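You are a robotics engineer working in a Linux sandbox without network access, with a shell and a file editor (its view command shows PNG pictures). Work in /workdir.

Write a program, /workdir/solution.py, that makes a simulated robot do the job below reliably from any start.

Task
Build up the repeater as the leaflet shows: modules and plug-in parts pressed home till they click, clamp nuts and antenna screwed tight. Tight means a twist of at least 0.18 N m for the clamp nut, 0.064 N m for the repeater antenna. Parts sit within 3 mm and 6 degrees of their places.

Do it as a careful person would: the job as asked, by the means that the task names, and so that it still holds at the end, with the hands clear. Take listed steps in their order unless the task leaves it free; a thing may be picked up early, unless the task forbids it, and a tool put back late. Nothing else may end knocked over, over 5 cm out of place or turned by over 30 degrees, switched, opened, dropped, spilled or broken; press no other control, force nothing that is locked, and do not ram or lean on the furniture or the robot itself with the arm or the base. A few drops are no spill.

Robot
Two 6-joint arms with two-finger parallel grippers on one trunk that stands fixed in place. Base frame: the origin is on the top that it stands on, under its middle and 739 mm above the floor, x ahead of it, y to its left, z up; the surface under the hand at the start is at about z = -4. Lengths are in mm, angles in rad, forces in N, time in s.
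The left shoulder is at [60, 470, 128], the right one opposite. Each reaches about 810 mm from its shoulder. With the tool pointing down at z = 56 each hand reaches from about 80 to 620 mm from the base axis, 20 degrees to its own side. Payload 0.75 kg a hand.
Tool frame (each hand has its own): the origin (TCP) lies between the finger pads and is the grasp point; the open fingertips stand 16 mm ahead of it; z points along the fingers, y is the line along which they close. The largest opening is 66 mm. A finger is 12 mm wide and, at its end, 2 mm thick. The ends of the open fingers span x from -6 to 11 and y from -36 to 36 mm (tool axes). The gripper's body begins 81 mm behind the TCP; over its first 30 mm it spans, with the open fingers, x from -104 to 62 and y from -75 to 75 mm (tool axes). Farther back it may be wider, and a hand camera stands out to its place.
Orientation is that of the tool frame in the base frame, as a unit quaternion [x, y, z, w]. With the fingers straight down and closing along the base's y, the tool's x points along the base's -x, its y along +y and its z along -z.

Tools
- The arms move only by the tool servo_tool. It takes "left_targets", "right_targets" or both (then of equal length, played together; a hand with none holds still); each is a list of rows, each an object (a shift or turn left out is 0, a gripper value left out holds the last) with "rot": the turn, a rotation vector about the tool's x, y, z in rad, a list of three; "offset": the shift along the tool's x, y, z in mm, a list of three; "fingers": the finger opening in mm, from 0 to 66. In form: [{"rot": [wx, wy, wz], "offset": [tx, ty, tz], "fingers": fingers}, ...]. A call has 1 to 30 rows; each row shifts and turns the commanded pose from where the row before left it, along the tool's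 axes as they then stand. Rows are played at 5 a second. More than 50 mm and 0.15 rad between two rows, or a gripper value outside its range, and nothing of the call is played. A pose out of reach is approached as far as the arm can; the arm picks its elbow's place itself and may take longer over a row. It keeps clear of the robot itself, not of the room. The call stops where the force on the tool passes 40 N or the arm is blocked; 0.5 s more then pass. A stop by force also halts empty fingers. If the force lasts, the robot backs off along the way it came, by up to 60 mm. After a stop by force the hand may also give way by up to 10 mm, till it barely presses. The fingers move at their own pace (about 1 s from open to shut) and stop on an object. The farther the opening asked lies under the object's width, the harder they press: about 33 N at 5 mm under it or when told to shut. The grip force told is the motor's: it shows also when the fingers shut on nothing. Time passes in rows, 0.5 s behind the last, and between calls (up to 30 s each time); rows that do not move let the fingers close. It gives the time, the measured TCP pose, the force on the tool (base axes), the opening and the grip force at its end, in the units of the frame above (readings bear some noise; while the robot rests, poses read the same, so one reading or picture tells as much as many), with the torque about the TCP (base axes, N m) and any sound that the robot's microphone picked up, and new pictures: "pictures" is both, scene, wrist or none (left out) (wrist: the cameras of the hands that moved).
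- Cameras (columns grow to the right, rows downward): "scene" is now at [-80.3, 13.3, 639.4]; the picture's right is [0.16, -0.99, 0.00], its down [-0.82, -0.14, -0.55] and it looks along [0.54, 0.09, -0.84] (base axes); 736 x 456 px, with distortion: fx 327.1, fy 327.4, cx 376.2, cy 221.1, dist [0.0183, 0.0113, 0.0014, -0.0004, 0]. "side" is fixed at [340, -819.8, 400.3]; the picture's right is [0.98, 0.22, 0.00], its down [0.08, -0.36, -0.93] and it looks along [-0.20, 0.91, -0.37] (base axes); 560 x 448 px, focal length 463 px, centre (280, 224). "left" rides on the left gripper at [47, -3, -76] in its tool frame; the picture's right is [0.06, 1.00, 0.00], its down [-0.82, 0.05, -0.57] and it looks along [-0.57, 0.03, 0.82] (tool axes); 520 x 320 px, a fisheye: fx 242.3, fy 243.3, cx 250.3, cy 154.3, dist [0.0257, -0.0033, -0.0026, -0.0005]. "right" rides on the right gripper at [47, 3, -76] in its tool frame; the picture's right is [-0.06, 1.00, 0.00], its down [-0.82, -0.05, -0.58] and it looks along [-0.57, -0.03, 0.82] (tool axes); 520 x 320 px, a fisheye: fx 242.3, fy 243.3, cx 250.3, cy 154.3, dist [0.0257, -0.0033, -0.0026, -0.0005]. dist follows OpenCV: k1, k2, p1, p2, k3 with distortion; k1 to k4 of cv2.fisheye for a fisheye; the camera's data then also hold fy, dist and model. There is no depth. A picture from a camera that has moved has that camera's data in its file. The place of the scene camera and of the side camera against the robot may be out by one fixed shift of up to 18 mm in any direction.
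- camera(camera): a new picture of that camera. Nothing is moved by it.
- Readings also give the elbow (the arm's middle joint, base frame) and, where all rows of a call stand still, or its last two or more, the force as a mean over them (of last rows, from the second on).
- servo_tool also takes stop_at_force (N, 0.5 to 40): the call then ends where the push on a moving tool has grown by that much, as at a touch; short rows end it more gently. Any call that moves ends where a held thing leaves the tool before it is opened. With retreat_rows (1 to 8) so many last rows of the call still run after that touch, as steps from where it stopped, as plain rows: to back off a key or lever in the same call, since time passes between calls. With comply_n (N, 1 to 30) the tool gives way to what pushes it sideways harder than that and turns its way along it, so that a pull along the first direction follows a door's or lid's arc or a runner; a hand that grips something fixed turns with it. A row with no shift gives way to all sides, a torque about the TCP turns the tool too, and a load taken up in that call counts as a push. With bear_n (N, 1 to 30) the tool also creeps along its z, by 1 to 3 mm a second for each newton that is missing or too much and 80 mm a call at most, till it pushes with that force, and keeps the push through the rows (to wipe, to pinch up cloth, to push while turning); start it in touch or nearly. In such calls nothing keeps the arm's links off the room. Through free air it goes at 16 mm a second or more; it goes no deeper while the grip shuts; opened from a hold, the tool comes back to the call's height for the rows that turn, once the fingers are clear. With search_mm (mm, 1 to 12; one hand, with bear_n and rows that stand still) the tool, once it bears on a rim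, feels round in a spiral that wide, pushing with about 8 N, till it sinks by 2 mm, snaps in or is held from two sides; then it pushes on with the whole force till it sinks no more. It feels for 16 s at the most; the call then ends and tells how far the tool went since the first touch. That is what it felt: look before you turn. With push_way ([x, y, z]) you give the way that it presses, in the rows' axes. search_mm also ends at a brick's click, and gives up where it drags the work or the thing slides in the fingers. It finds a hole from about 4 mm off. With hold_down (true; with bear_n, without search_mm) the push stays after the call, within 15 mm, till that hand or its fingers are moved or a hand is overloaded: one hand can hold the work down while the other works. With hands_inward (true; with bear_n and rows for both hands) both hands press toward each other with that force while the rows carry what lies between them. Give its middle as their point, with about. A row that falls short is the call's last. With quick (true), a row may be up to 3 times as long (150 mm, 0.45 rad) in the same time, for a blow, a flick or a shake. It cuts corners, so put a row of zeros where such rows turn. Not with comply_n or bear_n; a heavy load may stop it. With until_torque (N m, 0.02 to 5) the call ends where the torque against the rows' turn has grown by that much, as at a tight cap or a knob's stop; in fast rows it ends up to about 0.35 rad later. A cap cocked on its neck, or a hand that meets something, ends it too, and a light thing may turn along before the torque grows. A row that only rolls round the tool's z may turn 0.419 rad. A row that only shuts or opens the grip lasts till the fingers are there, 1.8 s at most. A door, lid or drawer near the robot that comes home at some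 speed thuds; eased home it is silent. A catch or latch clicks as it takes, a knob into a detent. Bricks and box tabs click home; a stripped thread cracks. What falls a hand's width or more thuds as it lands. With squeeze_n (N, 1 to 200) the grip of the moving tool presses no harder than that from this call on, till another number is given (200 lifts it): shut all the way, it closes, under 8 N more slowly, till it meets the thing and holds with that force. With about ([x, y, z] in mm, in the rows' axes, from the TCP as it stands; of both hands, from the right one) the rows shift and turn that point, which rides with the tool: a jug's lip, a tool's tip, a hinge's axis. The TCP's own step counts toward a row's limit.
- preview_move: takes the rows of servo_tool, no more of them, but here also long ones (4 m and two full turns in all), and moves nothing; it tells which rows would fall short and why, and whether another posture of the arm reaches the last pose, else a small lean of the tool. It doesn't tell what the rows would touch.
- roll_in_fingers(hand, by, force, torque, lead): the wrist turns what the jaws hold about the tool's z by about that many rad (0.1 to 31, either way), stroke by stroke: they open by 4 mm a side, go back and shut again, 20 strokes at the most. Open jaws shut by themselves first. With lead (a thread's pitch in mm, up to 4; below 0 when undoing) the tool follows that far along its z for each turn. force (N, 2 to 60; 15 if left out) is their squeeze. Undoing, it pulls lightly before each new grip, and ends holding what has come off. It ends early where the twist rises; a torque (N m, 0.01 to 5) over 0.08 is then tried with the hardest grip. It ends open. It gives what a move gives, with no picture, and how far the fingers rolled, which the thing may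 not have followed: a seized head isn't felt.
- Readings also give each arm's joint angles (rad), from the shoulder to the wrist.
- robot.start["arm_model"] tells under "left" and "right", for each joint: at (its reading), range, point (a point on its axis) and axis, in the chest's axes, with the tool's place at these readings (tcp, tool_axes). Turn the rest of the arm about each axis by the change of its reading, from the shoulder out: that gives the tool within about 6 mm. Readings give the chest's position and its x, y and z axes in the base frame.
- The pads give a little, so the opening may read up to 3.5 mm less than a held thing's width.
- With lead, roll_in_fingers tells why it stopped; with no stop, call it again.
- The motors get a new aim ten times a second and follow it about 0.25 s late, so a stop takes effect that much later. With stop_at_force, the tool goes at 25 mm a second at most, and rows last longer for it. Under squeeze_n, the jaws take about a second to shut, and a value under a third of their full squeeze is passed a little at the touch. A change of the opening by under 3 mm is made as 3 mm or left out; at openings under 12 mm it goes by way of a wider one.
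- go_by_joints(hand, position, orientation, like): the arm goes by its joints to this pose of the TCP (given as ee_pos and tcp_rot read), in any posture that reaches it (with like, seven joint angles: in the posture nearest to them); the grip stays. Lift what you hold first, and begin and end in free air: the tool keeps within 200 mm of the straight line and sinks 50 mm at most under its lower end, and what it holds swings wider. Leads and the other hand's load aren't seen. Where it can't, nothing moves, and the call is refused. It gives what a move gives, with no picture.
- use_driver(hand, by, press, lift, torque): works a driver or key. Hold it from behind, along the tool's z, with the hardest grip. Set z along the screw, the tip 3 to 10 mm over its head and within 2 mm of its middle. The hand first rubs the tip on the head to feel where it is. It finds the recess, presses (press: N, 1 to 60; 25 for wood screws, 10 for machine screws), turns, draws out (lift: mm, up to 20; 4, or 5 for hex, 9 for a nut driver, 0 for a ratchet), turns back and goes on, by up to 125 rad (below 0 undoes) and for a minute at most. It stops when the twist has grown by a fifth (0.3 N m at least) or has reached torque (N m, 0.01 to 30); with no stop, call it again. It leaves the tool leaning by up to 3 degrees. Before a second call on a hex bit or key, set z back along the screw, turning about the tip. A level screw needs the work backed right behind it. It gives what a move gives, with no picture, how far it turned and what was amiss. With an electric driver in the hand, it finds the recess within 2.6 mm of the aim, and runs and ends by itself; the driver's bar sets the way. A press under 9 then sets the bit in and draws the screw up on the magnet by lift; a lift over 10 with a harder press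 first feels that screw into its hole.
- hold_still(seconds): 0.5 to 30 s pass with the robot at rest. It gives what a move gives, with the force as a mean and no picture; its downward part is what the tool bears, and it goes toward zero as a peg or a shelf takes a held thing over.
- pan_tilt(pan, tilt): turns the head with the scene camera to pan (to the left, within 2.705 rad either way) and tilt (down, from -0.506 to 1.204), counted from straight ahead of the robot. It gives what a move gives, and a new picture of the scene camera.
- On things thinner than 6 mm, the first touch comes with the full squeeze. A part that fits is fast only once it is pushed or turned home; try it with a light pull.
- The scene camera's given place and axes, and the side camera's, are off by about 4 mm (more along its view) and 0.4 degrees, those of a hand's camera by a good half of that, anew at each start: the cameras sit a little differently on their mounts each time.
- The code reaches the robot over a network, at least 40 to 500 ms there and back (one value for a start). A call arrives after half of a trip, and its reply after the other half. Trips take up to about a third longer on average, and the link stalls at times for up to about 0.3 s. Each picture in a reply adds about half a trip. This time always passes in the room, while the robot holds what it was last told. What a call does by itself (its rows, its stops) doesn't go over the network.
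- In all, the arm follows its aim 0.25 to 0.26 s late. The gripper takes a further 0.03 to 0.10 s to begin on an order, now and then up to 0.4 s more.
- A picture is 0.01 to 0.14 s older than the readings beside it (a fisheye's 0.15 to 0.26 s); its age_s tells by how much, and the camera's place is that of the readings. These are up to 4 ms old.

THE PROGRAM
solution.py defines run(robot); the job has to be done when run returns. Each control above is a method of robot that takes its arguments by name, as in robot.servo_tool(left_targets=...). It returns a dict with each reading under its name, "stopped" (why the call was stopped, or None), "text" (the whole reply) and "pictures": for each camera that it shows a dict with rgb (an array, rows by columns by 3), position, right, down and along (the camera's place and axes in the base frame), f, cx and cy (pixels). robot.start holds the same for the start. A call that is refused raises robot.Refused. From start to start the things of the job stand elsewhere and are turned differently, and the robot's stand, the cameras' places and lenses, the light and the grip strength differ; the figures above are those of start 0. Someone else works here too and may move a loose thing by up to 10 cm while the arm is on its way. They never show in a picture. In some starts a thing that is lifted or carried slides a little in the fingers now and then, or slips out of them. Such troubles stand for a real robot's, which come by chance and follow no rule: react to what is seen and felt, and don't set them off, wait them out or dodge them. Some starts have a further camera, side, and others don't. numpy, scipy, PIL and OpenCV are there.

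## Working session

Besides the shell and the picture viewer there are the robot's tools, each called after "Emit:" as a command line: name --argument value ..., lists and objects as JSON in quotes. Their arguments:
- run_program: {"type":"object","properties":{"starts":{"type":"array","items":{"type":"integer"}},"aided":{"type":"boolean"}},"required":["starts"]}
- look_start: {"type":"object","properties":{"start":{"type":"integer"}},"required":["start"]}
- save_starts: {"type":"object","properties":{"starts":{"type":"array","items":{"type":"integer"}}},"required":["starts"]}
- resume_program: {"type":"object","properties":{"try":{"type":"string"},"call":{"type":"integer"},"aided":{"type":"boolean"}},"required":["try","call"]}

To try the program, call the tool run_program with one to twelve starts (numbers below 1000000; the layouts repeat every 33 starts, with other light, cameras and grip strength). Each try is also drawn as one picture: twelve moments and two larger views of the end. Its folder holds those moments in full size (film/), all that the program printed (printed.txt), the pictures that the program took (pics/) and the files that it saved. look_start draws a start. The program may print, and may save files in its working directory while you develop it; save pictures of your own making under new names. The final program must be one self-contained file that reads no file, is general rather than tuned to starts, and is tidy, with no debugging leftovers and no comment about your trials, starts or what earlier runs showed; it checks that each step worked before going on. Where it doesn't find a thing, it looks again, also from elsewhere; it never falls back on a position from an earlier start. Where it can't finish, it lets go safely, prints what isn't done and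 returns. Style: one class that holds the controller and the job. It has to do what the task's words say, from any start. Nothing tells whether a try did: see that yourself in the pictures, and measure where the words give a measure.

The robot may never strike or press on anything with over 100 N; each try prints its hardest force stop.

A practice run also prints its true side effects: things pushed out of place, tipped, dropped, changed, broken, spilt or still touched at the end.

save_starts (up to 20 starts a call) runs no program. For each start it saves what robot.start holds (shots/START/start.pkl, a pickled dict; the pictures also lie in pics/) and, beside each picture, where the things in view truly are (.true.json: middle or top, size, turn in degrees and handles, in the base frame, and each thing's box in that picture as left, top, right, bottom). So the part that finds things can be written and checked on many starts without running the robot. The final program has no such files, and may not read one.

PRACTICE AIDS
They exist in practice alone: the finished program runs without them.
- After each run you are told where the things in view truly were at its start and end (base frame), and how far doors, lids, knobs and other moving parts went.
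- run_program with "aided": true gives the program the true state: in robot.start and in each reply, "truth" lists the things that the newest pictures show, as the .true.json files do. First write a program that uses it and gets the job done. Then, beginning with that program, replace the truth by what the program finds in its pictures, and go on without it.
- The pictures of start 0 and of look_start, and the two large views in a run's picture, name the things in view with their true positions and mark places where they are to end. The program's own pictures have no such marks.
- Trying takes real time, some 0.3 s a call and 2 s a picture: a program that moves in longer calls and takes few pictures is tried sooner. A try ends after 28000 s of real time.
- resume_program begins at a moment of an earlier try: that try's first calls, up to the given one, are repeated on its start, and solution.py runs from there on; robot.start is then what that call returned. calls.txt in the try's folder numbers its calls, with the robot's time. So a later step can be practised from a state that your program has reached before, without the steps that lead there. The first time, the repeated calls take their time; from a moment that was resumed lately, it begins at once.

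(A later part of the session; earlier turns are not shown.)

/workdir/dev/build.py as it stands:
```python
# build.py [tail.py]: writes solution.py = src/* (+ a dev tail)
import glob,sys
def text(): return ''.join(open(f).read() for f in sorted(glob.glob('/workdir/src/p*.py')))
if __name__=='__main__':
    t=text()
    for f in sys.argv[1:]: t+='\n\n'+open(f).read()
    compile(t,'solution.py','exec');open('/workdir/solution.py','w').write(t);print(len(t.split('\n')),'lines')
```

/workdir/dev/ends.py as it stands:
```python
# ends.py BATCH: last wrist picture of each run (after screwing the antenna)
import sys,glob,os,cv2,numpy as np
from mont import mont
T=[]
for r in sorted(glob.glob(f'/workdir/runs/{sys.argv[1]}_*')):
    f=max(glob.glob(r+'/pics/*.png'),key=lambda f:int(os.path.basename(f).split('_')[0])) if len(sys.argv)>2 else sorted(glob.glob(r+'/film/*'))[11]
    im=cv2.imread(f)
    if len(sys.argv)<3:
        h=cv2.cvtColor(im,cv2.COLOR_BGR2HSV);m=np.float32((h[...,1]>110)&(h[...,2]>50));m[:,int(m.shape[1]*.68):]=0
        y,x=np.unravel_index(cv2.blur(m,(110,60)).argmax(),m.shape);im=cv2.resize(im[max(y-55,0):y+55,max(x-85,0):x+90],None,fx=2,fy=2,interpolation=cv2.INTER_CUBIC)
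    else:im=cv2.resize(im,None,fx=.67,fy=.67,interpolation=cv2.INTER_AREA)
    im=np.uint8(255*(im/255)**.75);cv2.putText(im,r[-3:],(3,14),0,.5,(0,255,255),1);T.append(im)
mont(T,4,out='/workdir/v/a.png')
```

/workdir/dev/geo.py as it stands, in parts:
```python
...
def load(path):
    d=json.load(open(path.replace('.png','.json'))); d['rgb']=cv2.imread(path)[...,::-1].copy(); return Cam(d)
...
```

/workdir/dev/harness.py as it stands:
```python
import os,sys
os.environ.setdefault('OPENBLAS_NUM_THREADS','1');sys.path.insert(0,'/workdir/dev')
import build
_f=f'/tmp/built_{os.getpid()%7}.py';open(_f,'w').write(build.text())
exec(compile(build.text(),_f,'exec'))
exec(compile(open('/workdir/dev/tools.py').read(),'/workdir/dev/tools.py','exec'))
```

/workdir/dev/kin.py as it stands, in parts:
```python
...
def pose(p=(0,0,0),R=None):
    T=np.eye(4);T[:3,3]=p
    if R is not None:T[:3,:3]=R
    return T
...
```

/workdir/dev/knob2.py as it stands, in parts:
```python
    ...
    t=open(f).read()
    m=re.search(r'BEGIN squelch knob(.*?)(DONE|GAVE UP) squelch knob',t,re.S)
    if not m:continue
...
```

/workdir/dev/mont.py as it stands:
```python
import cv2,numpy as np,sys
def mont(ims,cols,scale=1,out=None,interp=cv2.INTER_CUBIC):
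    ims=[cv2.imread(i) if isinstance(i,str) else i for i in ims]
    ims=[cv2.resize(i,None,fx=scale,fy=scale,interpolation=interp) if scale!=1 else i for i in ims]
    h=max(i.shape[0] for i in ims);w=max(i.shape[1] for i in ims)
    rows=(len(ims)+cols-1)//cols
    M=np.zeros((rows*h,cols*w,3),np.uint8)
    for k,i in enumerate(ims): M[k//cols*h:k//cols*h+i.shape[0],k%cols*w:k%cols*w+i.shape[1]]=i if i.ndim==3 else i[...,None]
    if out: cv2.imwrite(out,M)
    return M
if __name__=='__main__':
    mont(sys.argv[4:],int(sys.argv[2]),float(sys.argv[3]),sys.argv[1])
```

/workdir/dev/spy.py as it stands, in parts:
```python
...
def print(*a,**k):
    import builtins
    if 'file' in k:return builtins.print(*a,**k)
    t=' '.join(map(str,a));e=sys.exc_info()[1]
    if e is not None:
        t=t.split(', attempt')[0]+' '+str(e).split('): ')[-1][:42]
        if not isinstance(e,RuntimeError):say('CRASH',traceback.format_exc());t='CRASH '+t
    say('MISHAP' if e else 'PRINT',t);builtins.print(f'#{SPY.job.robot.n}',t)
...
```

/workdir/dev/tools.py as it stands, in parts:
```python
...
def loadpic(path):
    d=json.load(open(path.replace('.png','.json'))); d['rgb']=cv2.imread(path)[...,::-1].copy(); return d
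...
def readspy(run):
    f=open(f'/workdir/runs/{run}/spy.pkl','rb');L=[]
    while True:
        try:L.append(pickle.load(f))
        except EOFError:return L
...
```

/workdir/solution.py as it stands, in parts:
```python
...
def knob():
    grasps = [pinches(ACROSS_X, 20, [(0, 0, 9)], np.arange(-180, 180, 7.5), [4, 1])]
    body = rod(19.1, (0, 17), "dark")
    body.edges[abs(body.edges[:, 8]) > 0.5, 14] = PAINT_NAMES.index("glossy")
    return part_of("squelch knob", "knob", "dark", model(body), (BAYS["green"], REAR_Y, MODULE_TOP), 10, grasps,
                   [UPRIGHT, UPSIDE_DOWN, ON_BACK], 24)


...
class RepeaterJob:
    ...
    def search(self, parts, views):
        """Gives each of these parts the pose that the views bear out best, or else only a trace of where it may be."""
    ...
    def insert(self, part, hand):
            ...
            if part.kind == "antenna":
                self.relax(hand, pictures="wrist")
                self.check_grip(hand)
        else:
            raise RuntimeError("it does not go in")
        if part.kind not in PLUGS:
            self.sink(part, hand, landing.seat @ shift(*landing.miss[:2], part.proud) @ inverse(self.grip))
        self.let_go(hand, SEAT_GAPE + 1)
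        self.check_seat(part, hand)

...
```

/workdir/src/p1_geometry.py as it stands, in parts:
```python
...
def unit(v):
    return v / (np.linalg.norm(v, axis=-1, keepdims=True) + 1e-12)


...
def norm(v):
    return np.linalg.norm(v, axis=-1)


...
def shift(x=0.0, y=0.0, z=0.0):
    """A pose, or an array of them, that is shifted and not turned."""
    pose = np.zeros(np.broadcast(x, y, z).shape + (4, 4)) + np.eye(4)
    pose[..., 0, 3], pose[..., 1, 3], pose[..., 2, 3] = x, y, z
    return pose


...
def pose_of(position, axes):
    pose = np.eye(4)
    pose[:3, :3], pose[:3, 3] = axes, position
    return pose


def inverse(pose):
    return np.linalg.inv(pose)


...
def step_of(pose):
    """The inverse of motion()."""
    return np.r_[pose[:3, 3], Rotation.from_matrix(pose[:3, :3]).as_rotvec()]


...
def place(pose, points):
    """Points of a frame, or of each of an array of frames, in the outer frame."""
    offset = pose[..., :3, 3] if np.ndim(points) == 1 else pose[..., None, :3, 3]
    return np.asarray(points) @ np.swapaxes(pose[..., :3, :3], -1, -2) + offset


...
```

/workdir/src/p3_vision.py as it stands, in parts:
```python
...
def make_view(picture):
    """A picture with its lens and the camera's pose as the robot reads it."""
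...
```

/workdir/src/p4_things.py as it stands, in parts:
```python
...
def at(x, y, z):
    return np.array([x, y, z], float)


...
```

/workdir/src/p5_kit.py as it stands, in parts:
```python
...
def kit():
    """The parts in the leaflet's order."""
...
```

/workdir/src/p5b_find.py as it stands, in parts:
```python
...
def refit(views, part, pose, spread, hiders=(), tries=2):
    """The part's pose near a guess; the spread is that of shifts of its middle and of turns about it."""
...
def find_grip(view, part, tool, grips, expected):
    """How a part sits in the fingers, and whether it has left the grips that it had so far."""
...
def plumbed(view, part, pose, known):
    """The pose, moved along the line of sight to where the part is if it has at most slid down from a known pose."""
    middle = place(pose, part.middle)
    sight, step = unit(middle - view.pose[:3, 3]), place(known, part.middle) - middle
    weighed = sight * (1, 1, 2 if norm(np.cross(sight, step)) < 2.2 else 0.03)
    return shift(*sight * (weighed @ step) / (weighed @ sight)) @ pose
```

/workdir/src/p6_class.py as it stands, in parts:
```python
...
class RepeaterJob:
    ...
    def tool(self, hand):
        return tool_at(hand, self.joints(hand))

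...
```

```bash
cd /workdir && ls runs/*/spy.pkl | wc -l; sed -n '/^def plumbed/,/^$/p;/^def find_grip/,/^REGRASP/p' solution.py | head -52; cat > dev/knob4.py <<'EOF'
from harness import *
import glob,re
out=[]
for f in sorted(glob.glob('/workdir/runs/*/spy.pkl')):
    run=f.split('/')[3]
    if int(run[:3])<28:continue
    t=open(f.replace('spy.pkl','dbg.txt')).read();m=re.search(r'BEGIN squelch knob(.*?)(DONE|GAVE UP) squelch knob',t,re.S)
    if not m:continue
    try:G={n:r for tag,n,r in readspy(run) if tag=='grip' and r['name']=='squelch knob'}
    except Exception:continue
    ev=[]
    for l in m.group(1).split('\n'):
        if not l.startswith('#'):continue
        n=int(l[1:].split()[0])
        if re.search(' (grip|SLID) ',l) and n in G:ev.append(('g',n,G[n]))
        elif ' miss ' in l:ev.append(('IN' if ' IN ' in l else 'out',n,None))
        elif 'heard: snap' in l:ev.append(('SNAP',n,None))
        elif 'MISHAP' in l:ev.append(('MISHAP('+l.split('knob')[-1][1:18]+')',n,None))
        elif 'fingers 0' in l:ev.append(('|',n,None))
        elif 'check_seat' in l:ev.append(('let',n,None))
    out.append((run,ev))
pickle.dump(out,open('/workdir/ds/knobev.pkl','wb'));print(len(out))
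EOF
cd dev; python knob4.py
```

```text
76
def find_grip(view, part, tool, grips, expected):
    """How a part sits in the fingers, and whether it has left the grips that it had so far."""
    def merit(result):
        return result.found.sum() / (result.sought.sum() + 8)

    spread = np.kron(np.eye(2), tool[:3, :3]) * [1.5, 0.6, 1.5, 0.012, 0.02, 0.012]
    stays, grip = max(((refit([view], part, tool @ grip, spread), grip) for grip in grips),
                      key=lambda pair: merit(pair[0]) - 0.004 * pair[0].strain ** 2)
    if stays.share > expected - 0.08 and stays.strain < 2.5:
        return stays, False
    x, z, angle = (a.ravel() for a in np.meshgrid(range(-18, 19, 6), range(-12, 25, 6), np.arange(-24, 25, 8) * DEG))
    pivot = tool @ shift(*PAD)
    poses = pivot @ shift(x, 0, z) @ turn("y", angle) @ shift(*-PAD) @ grip
    poses = poses[(abs(place(inverse(poses), pivot[:3, 3]) - part.middle) < part.size / 2 + 7).all(1)]

    def unlikely(pose):
        step = step_of(inverse(pivot) @ pose @ inverse(grip) @ shift(*PAD))
        return ({"bar": 0.015, "antenna": 0.008}.get(part.kind, 0.004) * norm(step[:3])
                + (1.2 if part.kind == "knob" else 0.4) * norm(step[3:]))

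    loose = spread * [2, 1, 2, 1, 2.5, 1]
    slid = best_of([view], part, poses, 3.5, loose, plane=tool[:3, :3:2].T, unlikely=unlikely)
    best = max(stays, *slid, key=lambda result: merit(result) - unlikely(result.pose) + 0.03 * (result is stays))
    if part.kind in FLAT_PLUGS:
        reverse = refit([view], part, best.pose @ shift(z=part.top) @ turn("y", np.pi), loose)
        best = reverse if merit(reverse) > merit(best) + 0.15 else best
    return best, True


def plumbed(view, part, pose, known):
def plumbed(view, part, pose, known):
    """The pose, moved along the line of sight to where the part is if it has at most slid down from a known pose."""
    """The pose, moved along the line of sight to where the part is if it has at most slid down from a known pose."""
    middle = place(pose, part.middle)
    middle = place(pose, part.middle)
    sight, step = unit(middle - view.pose[:3, 3]), place(known, part.middle) - middle
    sight, step = unit(middle - view.pose[:3, 3]), place(known, part.middle) - middle
    weighed = sight * (1, 1, 2 if norm(np.cross(sight, step)) < 2.2 else 0.03)
    weighed = sight * (1, 1, 2 if norm(np.cross(sight, step)) < 2.2 else 0.03)
    return shift(*sight * (weighed @ step) / (weighed @ sight)) @ pose
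    return shift(*sight * (weighed @ step) / (weighed @ sight)) @ pose


# ---------------------------------------------------------------- the job

# What the pictures calibrate: the joints' zeros, the cameras' mounts and the places of bench, chassis and tray.
ZEROS = {"left": slice(0, 6), "right": slice(6, 12)}
MOUNTS = {"left": slice(12, 18), "right": slice(18, 24)}
BENCH_PLACE, CHASSIS_PLACE, TRAY_PLACE = slice(24, 28), slice(28, 31), slice(31, 34)
FIRST_DOUBT = np.r_[[0.012, 0.012, 0.012, 0.035, 0.035, 0.035] * 2, [2, 2, 2, 0.004, 0.004, 0.004] * 2,
                    12, 12, 6, 0.04, 7, 7, 0.03, 0.1, 0.1, 0.001]
DRIFT = np.r_[[0.0003] * 12, [0.03, 0.03, 0.03, 0.0001, 0.0001, 0.0001] * 2,
24
```

```bash
cd /workdir/dev && cat > knob5.py <<'EOF'
from harness import *
for run,ev in pickle.load(open('/workdir/ds/knobev.pkl','rb')):
    s=''
    for k,n,r in ev:
        s+=f" {norm(place(r['out'],at(0,0,8.5))-r['view']['pose'][:3,3]):.0f}" if k=='g' else ' '+k[:16]
    print(run[-3:],'|'.join(p for p in s.split('|') if 'IN' in p or 'out' in p))
EOF
python knob5.py
```

```text
246  101 101 101 98 IN SNAP let
254  99 99 100 93 IN SNAP let
281  102 100 102 101 IN 100 IN let SNAP
284  100 100 101 101 IN SNAP let
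293  97 99 97 97 IN SNAP let
295  99 99 99 98 IN SNAP 98 IN let
271  100 97 100 99 IN SNAP let
282  102 101 102 101 out 101 out 101 out 99 IN SNAP let
286  98 98 98 96 IN SNAP let
292  103 103 102 101 IN 100 IN let SNAP
297  96 97 97 96 IN SNAP let
303  96 97 98 95 IN SNAP let
308  97 98 99 SNAP 95 IN let
309  100 100 101 100 IN SNAP let
310  97 95 96 89 IN SNAP let
312  108 111 110 102 IN SNAP let
372  100 101 101 99 IN SNAP let
373  98 98 99 97 IN SNAP let
389  98 99 99 97 out 99 out 98 IN 98 IN let SNAP
407  98 100 99 97 IN SNAP let
436  97 97 98 95 out 95 IN SNAP let
441  95 95 95 93 IN SNAP let
447  98 97 98 96 IN SNAP let
532 
```

```bash
cd /workdir/dev && cat > knob6.py <<'EOF'
from harness import *
k=kit()[16];grip=None
M=np.array([[-0.06,1,0],[-0.82,-0.05,-0.58],[-0.57,-0.03,0.82]]).T;u,_,w=np.linalg.svd(M);mount=pose_of([47,3,-76],u@w)
for n in (756,757,761,767):
    v=make_view(loadpic(f'/workdir/runs/049_start532/pics/{n}_right.png'));v.leniency=.5;tool=v.pose@inverse(mount)
    if grip is None:
        px=np.array([175+149/2.2,30+171/2.2]);a=(px-v.centre)/v.focal;d=unit(np.r_[np.tan(a),1])
        r=max((refit([v],k,shift(*place(v.pose,d*D))@shift(*-k.middle),np.array([2,2,2,.03,.03,.01]),(),3) for D in range(90,115,3)),key=lambda r:r.share)
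        grip=inverse(tool)@r.pose
    r,sl=find_grip(v,k,tool,[grip],.72)
    print(n,round(r.share,2),sl,round(norm(place(r.pose,k.middle)-v.pose[:3,3])),(step_of(inverse(tool@grip)@r.pose)*[1,1,1,57,57,57]).round(1),norm((plumbed(v,k,r.pose,tool@grip)-r.pose)[:3,3]).round(1))
EOF
python knob6.py
```

```text
756 0.74 False 92 [-0.4 -0.2  0.5  0.   0.1  0. ] 0.7
757 0.74 False 92 [-0.3 -0.2  0.4 -0.1 -0.   0. ] 0.5
761 0.77 False 90 [-1.3 -1.1  2.5 -0.4  0.1  0. ] 3.1
767 0.73 True 86 [-3.7 -2.2  5.6  0.2 -0.3  0. ] 7.3
```

```bash
cd /workdir && cmp solution.py final_048.py && echo same && wc -l solution.py && cd dev && python ends.py 049 && ls -la v/a.png
```

```text
same
2277 solution.pyls: cannot access 'v/a.png': No such file or directory
```

```bash
cd /workdir; ls; ls src dev
```

```text
dev
ds
final_034.py
final_039.py
final_043.py
final_045.py
final_046.py
final_048.py
pics
runs
shots
solution.py
src
src_bak_ctx10
src_bak_ctx11
src_bak_ctx12
src_bak_ctx13
src_bak_ctx14
src_bak_ctx15
src_bak_ctx16
src_bak_ctx17
src_bak_ctx7
src_bak_ctx8
src_bak_ctx9
start0
v
dev:
__pycache__
ant.py
ant2.py
at.py
audit.py
bA.py
bB.py
bC.py
bD.py
bG.py
bP.py
bR.py
bR2.py
bR3.py
bS.py
bS2.py
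bU.py
bUs.py
bV.py
bW.py
ba.pkl
ba.py
barstat.py
bench.py
benches.pkl
build.py
col.py
core.py
cr.py
crop.py
dims.py
dims2.py
dims3.py
dims4.py
drags.py
dyn.py
dyn2.py
dyn3.py
dyn4.py
e1.py
e2.py
e3.py
e4.py
e5.py
e6.py
e7.py
e8.py
e9.py
e_bar.py
e_blk.py
e_press.py
ed.py
ends.py
fake.py
fin.py
fing.py
fing2.py
fing3.py
geo.py
geo1.py
geo2.py
geo3.py
geo4.py
gs.py
harness.py
held.pkl
k1.py
kin.py
kin1.py
kin2.py
kin3.py
knob2.py
knob3.py
knob4.py
knob5.py
knob6.py
knobs.py
knobstat.py
lag.py
land.py
lands.py
lands2.py
lands3.py
lg.sh
lint.py
mkS.py
mont.py
mov.py
mp.py
mz.py
near.py
nut2.py
nuts.py
ortho.py
ov.py
pics.py
plot.py
poses.pkl
recs.py
s346.pkl
scenecams.pkl
spy.py
states.pkl
sum.py
t1.py
t10.py
t100.py
t101.py
t102.py
t103.py
t104.py
t105.py
t106.py
t11.py
t12.py
t13.py
t14.py
t15.py
t16.py
t17.py
t18.py
t19.py
t2.py
t20.py
t21.py
t22.py
t23.py
t24.py
t25.py
t26.py
t27.py
t28.py
t29.py
t3.py
t30.py
t31.py
t32.py
t33.py
t34.py
t35.py
t36.py
t37.py
t38.py
t39.py
t4.py
t40.py
t41.py
t42.py
t43.py
t44.py
t45.py
t46.py
t47.py
t48.py
t49.py
t5.py
t50.py
t51.py
t52.py
t6.py
t60.py
t61.py
t62.py
t63.py
t64.py
t65.py
t66.py
t67.py
t68.py
t69.py
t7.py
t70.py
t71.py
t72.py
t73.py
t74.py
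t75.py
t8.py
t80.py
t81.py
t82.py
t83.py
t84.py
t85.py
t86.py
t9.py
t90.py
t91.py
t92.py
t93.py
tilts.py
tools.py
touch.py
tr.py
turns.py
u1.py
u2.py
u3.py
u4.py
u5.py
why.py
x1.py
x10.py
x11.py
x2.py
x3.py
x4.py
x5.py
x6.py
x7.py
x8.py
x9.py
zoom.py

src:
p0_head.py
p1_geometry.py
p2_arm.py
p3_vision.py
p4_things.py
p5_kit.py
p5b_find.py
p6_class.py
p6b_search.py
p7_plan.py
p8_handle.py
p9_job.py
```

```bash
cd /workdir && cat dev/ends.py; ls -lat v | head -5; ls runs | grep ^049
```

```text
# ends.py BATCH: last wrist picture of each run (after screwing the antenna)
import sys,glob,os,cv2,numpy as np
from mont import mont
T=[]
for r in sorted(glob.glob(f'/workdir/runs/{sys.argv[1]}_*')):
    f=max(glob.glob(r+'/pics/*.png'),key=lambda f:int(os.path.basename(f).split('_')[0])) if len(sys.argv)>2 else sorted(glob.glob(r+'/film/*'))[11]
    im=cv2.imread(f)
    if len(sys.argv)<3:
        h=cv2.cvtColor(im,cv2.COLOR_BGR2HSV);m=np.float32((h[...,1]>110)&(h[...,2]>50));m[:,int(m.shape[1]*.68):]=0
        y,x=np.unravel_index(cv2.blur(m,(110,60)).argmax(),m.shape);im=cv2.resize(im[max(y-55,0):y+55,max(x-85,0):x+90],None,fx=2,fy=2,interpolation=cv2.INTER_CUBIC)
    else:im=cv2.resize(im,None,fx=.67,fy=.67,interpolation=cv2.INTER_AREA)
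    im=np.uint8(255*(im/255)**.75);cv2.putText(im,r[-3:],(3,14),0,.5,(0,255,255),1);T.append(im)
mont(T,4,out='/workdir/v/a.png')
total 18032
-rw-r--r--  1 agent agent 1114564 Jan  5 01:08 a.png
drwxr-xr-x 21 agent agent    4096 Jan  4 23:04 ..
drwxr-xr-x  2 agent agent    4096 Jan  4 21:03 .
-rw-r--r--  1 agent agent  552008 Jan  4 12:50 b.png
049_start530
049_start531
049_start532
049_start534
049_start535
049_start536
049_start537
049_start538
049_start539
049_start540
049_start541
049_start544
```

View /workdir/v/a.png

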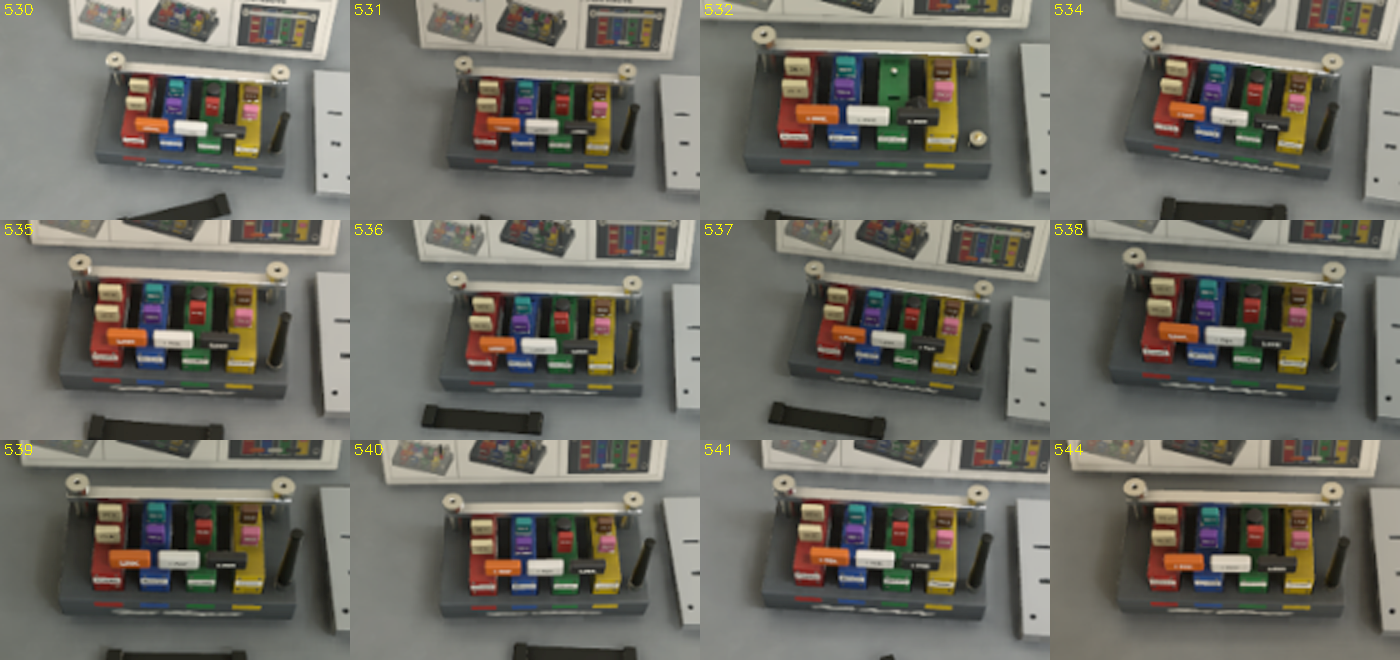

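```bash
cd /workdir; grep -n "^class \|^def \|^import\|^from" solution.py; echo ---; grep -n -i "truth\|open(\|pickle\|imwrite\|imread\|np.save\|np.load\|TODO\|debug\|trial\|batch\|start [0-9]\|earlier run\|time.sleep" solution.py; echo ---; grep -n "print(" solution.py; python dev/lint.py | grep -v "unused local"; python -c "import ast;ast.parse(open('solution.py').read());print('parses')"
```

```text
7:import itertools
8:from types import SimpleNamespace as Record
10:import cv2
11:import numpy as np
12:from scipy import ndimage
13:from scipy.sparse import csgraph
14:from scipy.spatial.transform import Rotation
23:def unit(v):
27:def dot(a, b):
31:def norm(v):
35:def wrap(angle, period=2 * np.pi):
39:def shift(x=0.0, y=0.0, z=0.0):
46:def turn(axis, angle):
55:def pose_of(position, axes):
61:def inverse(pose):
65:def motion(step):
70:def step_of(pose):
75:def nudged(pose, step):
80:def difference(pose, origin):
85:def between(start, end, stride, swing=0.1):
92:def place(pose, points):
98:def tipped(pose):
102:def heading(vector):
120:def arm_frames(hand, joints):
129:def tool_at(hand, joints):
133:def joints_for(hand, pose):
146:def leaned(hand, pose):
153:def sag_of(hand, joints, push):
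160:def joint_room(joints):
165:def stretch(joints):
169:def rows_for(change):
175:def joint_path(start, end):
193:def finger_corners(width, levels):
200:def finger_balls(width):
206:def balls_at(pose, balls):
211:def clearance(balls, bodies, cap=30.0):
245:def make_view(picture):
257:def balanced(view):
268:def project(view, points):
287:def pixels_of(view, points):
291:def rays_of(view, pixels):
299:def lookup(image, pixels):
306:def sample(image, pixels):
310:def chroma(rgb):
316:def likeness(rgb, paint):
329:def strokes(start, end, front, back, paint, radius=0.0, spacing=2.5):
339:def model(*pieces, mirrors=()):
354:def weighted(piece, weight):
360:def mark(corners, paint):
368:def oblong(middle, width, height, paint, across=EX, up=EY):
373:def disc(middle, diameter, paint, up=EY):
379:def solid(low, high):
383:def block(width, depth, foot, top, paint, rounding=0.0, x=0.0, y=0.0):
395:def rod(diameters, levels, paint, x=0.0, y=0.0):
409:def band(diameter, levels):
416:def hidden(eye, points, boxes, margin, inside):
427:def unhidden(eye, points, hiders):
442:def outline(sight):
470:def find_edges(view, line, reach):
496:def edge_field(view, paint):
505:def agreement(view, line, shifts, skip):
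517:def rough_guesses(sights, lines, flows, count):
541:def sight_of(view, shape, pose, camera=None, hiders=()):
546:def fit(sights_at, spread, tries=3):
594:def plan_of(view, frame, xs, ys):
602:def cover(view, hulls, margin):
613:def at(x, y, z):
624:def chassis_model():
639:def tray_model():
646:def fingers_model(width):
671:def pinches(frame, width, points, angles, depths, final=True, cost=0.0):
684:def fits_hand(shape, rows):
708:def part_of(name, kind, paint, shape, seat, depth, grasps, rests, turns, spots=()):
730:def module(name, paint, slot):
750:def plug(name, kind, paint, shape, x, y, body, depth):
763:def on_faces(thickness, z, width, height, paint):
768:def link(name, paint, x):
775:def fuse(name, y):
780:def crystal(name, paint, bay, y):
786:def plan_key():
793:def knob():
801:def nut(name, x):
817:def antenna():
829:def clamp_bar():
839:def kit():
855:def glance(view, shape, pose, reach, hiders=(), plane=(EX, EY)):
868:def markings(views, part, pose, hiders):
881:def plainness(views, part, pose):
896:def credit(view, part, pose, hiders):
911:def refit(views, part, pose, spread, hiders=(), tries=2):
927:def best_of(views, part, poses, reach, spread, hiders=(), plane=(EX, EY), unlikely=lambda pose: 0):
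934:def unsound(part, pose, supports):
948:def on_end(part, pose):
952:def propped(part, pose):
961:def recognise(views, part, feet, reach, hiders=(), guesses=()):
1008:def second_opinion(views, part, result, hiders):
1017:def on_top(points, supports):
1028:def is_over(part, shape, pose):
1033:def lies_on(upper, lower):
1043:def drape(view, ground, hiders):
1053:def paint_map(drapes, ground, paint):
1068:def peaks(score, width):
1074:def blobs(image, part, count):
1090:def rings(views, drapes, ground, image, part, count):
1105:def find_grip(view, part, tool, grips, expected):
1134:def plumbed(view, part, pose, known):
1163:class RepeaterJob:
2275:def run(robot):
---
528:    trials = (grid / sizes[:wide]) @ ways[:wide]
529:    score, skip = np.zeros(len(trials)), 1 + len(flow) // 170
531:        score += agreement(sight.view, line, np.tensordot(trials, flow[::skip], (1, 2)), skip)
532:    score = score / (sum(line.weights.sum() for line in lines) + 1e-9) - 0.006 * dot(trials, trials)
536:        guesses.append(trials[best])
1496:            for batch in np.array_split(order, len(order) // 60 + 1) if order else ():
1497:                good = batch[self.room_at(hand, joints[batch], OPEN, bodies) > 18]
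1682:        for batch in np.array_split(pairs, len(pairs) // 1500 + 1):
1684:                tools = poses[batch[:, 0]] @ grasps.poses[batch[:, 1]]
1691:                widths, gaps = grasps.widths[batch[some, 1]], np.zeros(len(some))
1700:                costs[batch[some, 0], side, batch[some, 1]] = np.where(gaps > 0.3, cost, np.inf)
1905:        for batch in np.array_split(order, len(order) // 100 + 1):
1906:            good = batch[self.room_at(hand, joints[0, batch], min(self.opening(hand) + PICK_GAPE, OPEN), bodies) > -0.5]
---
2255:                print(f"{what}, attempt {count + 1}: {trouble}")
2270:            print("Not done: taking the hands away.")
2272:        print(f"Not done: {', '.join(undone)}." if undone else "The repeater is built up.")
unused top run
longest line 132
parses
```

```bash
cd /workdir && for r in runs/048_* runs/049_*; do echo "== $r"; cat $r/printed.txt | cut -c1-160 | head -20; done
```

```text
== runs/048_start519
plan key, attempt 1: it does not click
The repeater is built up.
== runs/048_start520
right clamp nut, attempt 1: the fingers did not close on it
The repeater is built up.
== runs/048_start521
left clamp nut, attempt 1: it does not stand in its seat
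antenna, attempt 1: it does not go in
The repeater is built up.
== runs/048_start523
receiver module, attempt 1: it has slid too far in the fingers
control module, attempt 1: stopped in row 10 (left hand): the held thing left the tool; the commanded pose is now the measured one
right clamp nut, attempt 1: it does not go in
The repeater is built up.
== runs/048_start524
right clamp nut, attempt 1: the fingers did not close on it
squelch knob, attempt 1: it hangs by its edge
The repeater is built up.
== runs/048_start525
rear fuse, attempt 1: it hangs by its edge
plan key, attempt 1: it does not click
plan key, attempt 2: it does not click
The repeater is built up.
== runs/048_start526
The repeater is built up.
== runs/048_start528
left clamp nut, attempt 1: it does not stand in its seat
right clamp nut, attempt 1: it is not where it was
right clamp nut, attempt 2: stopped in row 5 (right hand): the force on the tool passed its limit at 40 N (the readings are from after the stop); the commanded 
The repeater is built up.
== runs/048_start529
right clamp nut, attempt 1: stopped in row 7 (right hand): the held thing left the tool; the commanded pose is now the measured one
front fuse, attempt 1: it hangs by its edge
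The repeater is built up.
== runs/048_start533
The repeater is built up.
== runs/048_start542
The repeater is built up.
== runs/048_start543
left clamp nut, attempt 1: it hangs by its edge
The repeater is built up.
== runs/049_start530
antenna, attempt 1: it hangs by its edge
The repeater is built up.
== runs/049_start531
The repeater is built up.
== runs/049_start532
squelch knob, attempt 1: it does not stand in its seat
squelch knob, attempt 2: it is not seen
squelch knob, attempt 3: it is not seen
squelch knob, attempt 4: it is not seen
squelch knob, attempt 5: it is not seen
squelch knob, attempt 6: it is not seen
squelch knob, attempt 7: it is not seen
squelch knob, attempt 8: it is not seen
Not done: squelch knob, plan key, antenna.
== runs/049_start534
The repeater is built up.
== runs/049_start535
right clamp nut, attempt 1: it does not go in
The repeater is built up.
== runs/049_start536
The repeater is built up.
== runs/049_start537
The repeater is built up.
== runs/049_start538
The repeater is built up.
== runs/049_start539
clamp bar, attempt 1: it does not go in
clamp bar, attempt 2: stopped in row 7 (left hand): the held thing left the tool; the commanded pose is now the measured one
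The repeater is built up.
== runs/049_start540
The repeater is built up.
== runs/049_start541
control module, attempt 1: stopped in row 6 (left hand): the force on the tool passed its limit at 40 N (the readings are from after the stop); the commanded po
right clamp nut, attempt 1: it does not go in
right clamp nut, attempt 2: it does not go in
right clamp nut, attempt 3: it does not stand in its seat
The repeater is built up.
== runs/049_start544
clamp bar, attempt 1: it does not stand in its seat
The repeater is built up.
```

```bash
cd /workdir && cat src/p9_job.py
```

```text
    # ------------------------------------------------------------ the whole job

    def back_off(self):
        """After a mishap: frees the busy hand, and sets down what it holds."""
        hand, part = self.busy, self.held
        if hand is None:
            return
        self.relax(hand)
        if part and self.opening(hand) < 3:
            part.pose, self.held = self.tool(hand) @ self.grip, None
            middle = place(part.pose, part.middle)
            part.pose[:3, 3] += on_top(middle[None], self.supports(part))[0] + 10 * EZ - middle
        elif part and self.clicked:
            self.let_go(hand, 0)
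        close = self.room_at(hand, self.joints(hand), self.opening(hand), self.bodies()) < 10
        if self.held:
            if close:
                self.glide(hand, leaned(hand, shift(z=part.lift - 10) @ self.tool(hand)), 6)
            self.lay_down(part, hand)
        elif close:
            self.fingers(hand, min(self.opening(hand) + 4, OPEN))
            self.glide(hand, leaned(hand, self.tool(hand) @ shift(z=-STANDOFF)), 6)

    def set_aside(self, part):
        """Moves a loose part into the open; gives whether there was a way to."""
        move = self.plan(part, aside=True)
        if move:
            self.pick(part, move)
            self.put(part, move.hand, move.stop)
        return bool(move)

    def uncover(self, part):
        """Sets loose parts that lie on this one, or on its trace, aside; gives whether there were any."""
        moved = False
        for other in self.parts:
            pose = part.trace if part.pose is None else part.pose
            if other is part or other.seated or other.pose is None or pose is None:
                continue
            if part.pose is None and np.median(other.size) < 0.7 * np.median(part.size):
                continue
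            if (clearance(balls_at(other.pose, other.balls), [(part.model, pose)]) < 12
                    and self.inspect(other, []) and (part.pose is None or lies_on(other, part))):
                moved |= self.set_aside(other)
        return moved

    def clear_chassis(self, part):
        """Looks closely at other loose parts that seem to lie on the chassis, and sets them aside if they do."""
        for other in self.parts:
            if other is part or other.seated or not is_over(other, CHASSIS, self.chassis()):
                continue
            if not self.inspect(other, []):
                other.pose = None
            elif is_over(other, CHASSIS, self.chassis()):
                self.set_aside(other)

    def fetch(self, part):
        """Takes the part up so that it can be seated, if need be by way of the table; gives the hand."""
        for _ in range(7):
            move = self.plan(part)
            if move is None:
                self.drag(part)
                self.locate(part)
                continue
            self.pick(part, move)
            if move.stop is None:
                return move.hand
            self.put(part, move.hand, move.stop)
        raise RuntimeError("no grasp leads to its place")

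    def install(self, part):
        """Takes a part from wherever it is to its seat and makes it fast."""
        if not self.clicked:
            self.clear_chassis(part)
            self.uncover(part)
            self.locate(part)
            if self.uncover(part) or (not part.sure and self.set_aside(part)):
                self.locate(part)
            # Pictures don't tell for sure whether the bar is down, so it is laid anew at each attempt.
            if part.kind == "bar" or not self.in_seat(part):
                self.insert(part, self.fetch(part))
        if part.kind in TORQUES:
            self.screw(part)
        elif part.kind == "bar":
            self.check_ends(part)
        elif not self.clicked:
            self.press(part)
        part.pose, part.seated, self.clicked = self.chassis() @ part.seat, True, False

    def attempt(self, what, step, *arguments):
        """Does a step, and anew after each mishap; gives whether it got done."""
        for count in range(ATTEMPTS):
            try:
                if count:
                    self.back_off()
                step(*arguments)
                return True
            except (RuntimeError, ValueError, IndexError, cv2.error, self.robot.Refused) as trouble:
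                print(f"{what}, attempt {count + 1}: {trouble}")
        return False

    def withdraw(self):
        self.back_off()
        self.park()

    def build(self):
        """Fits the parts in the leaflet's order, as far as it gets, and takes the hands away."""
        self.find_mounts()
        if self.attempt("looking round", self.take_stock):
            for part in self.parts:
                if not self.attempt(part.name, self.install, part):
                    break
        if not self.attempt("withdrawing", self.withdraw):
            print("Not done: taking the hands away.")
        undone = [part.name for part in self.parts if not part.seated]
        print(f"Not done: {', '.join(undone)}." if undone else "The repeater is built up.")


def run(robot):
    RepeaterJob(robot).build()
```

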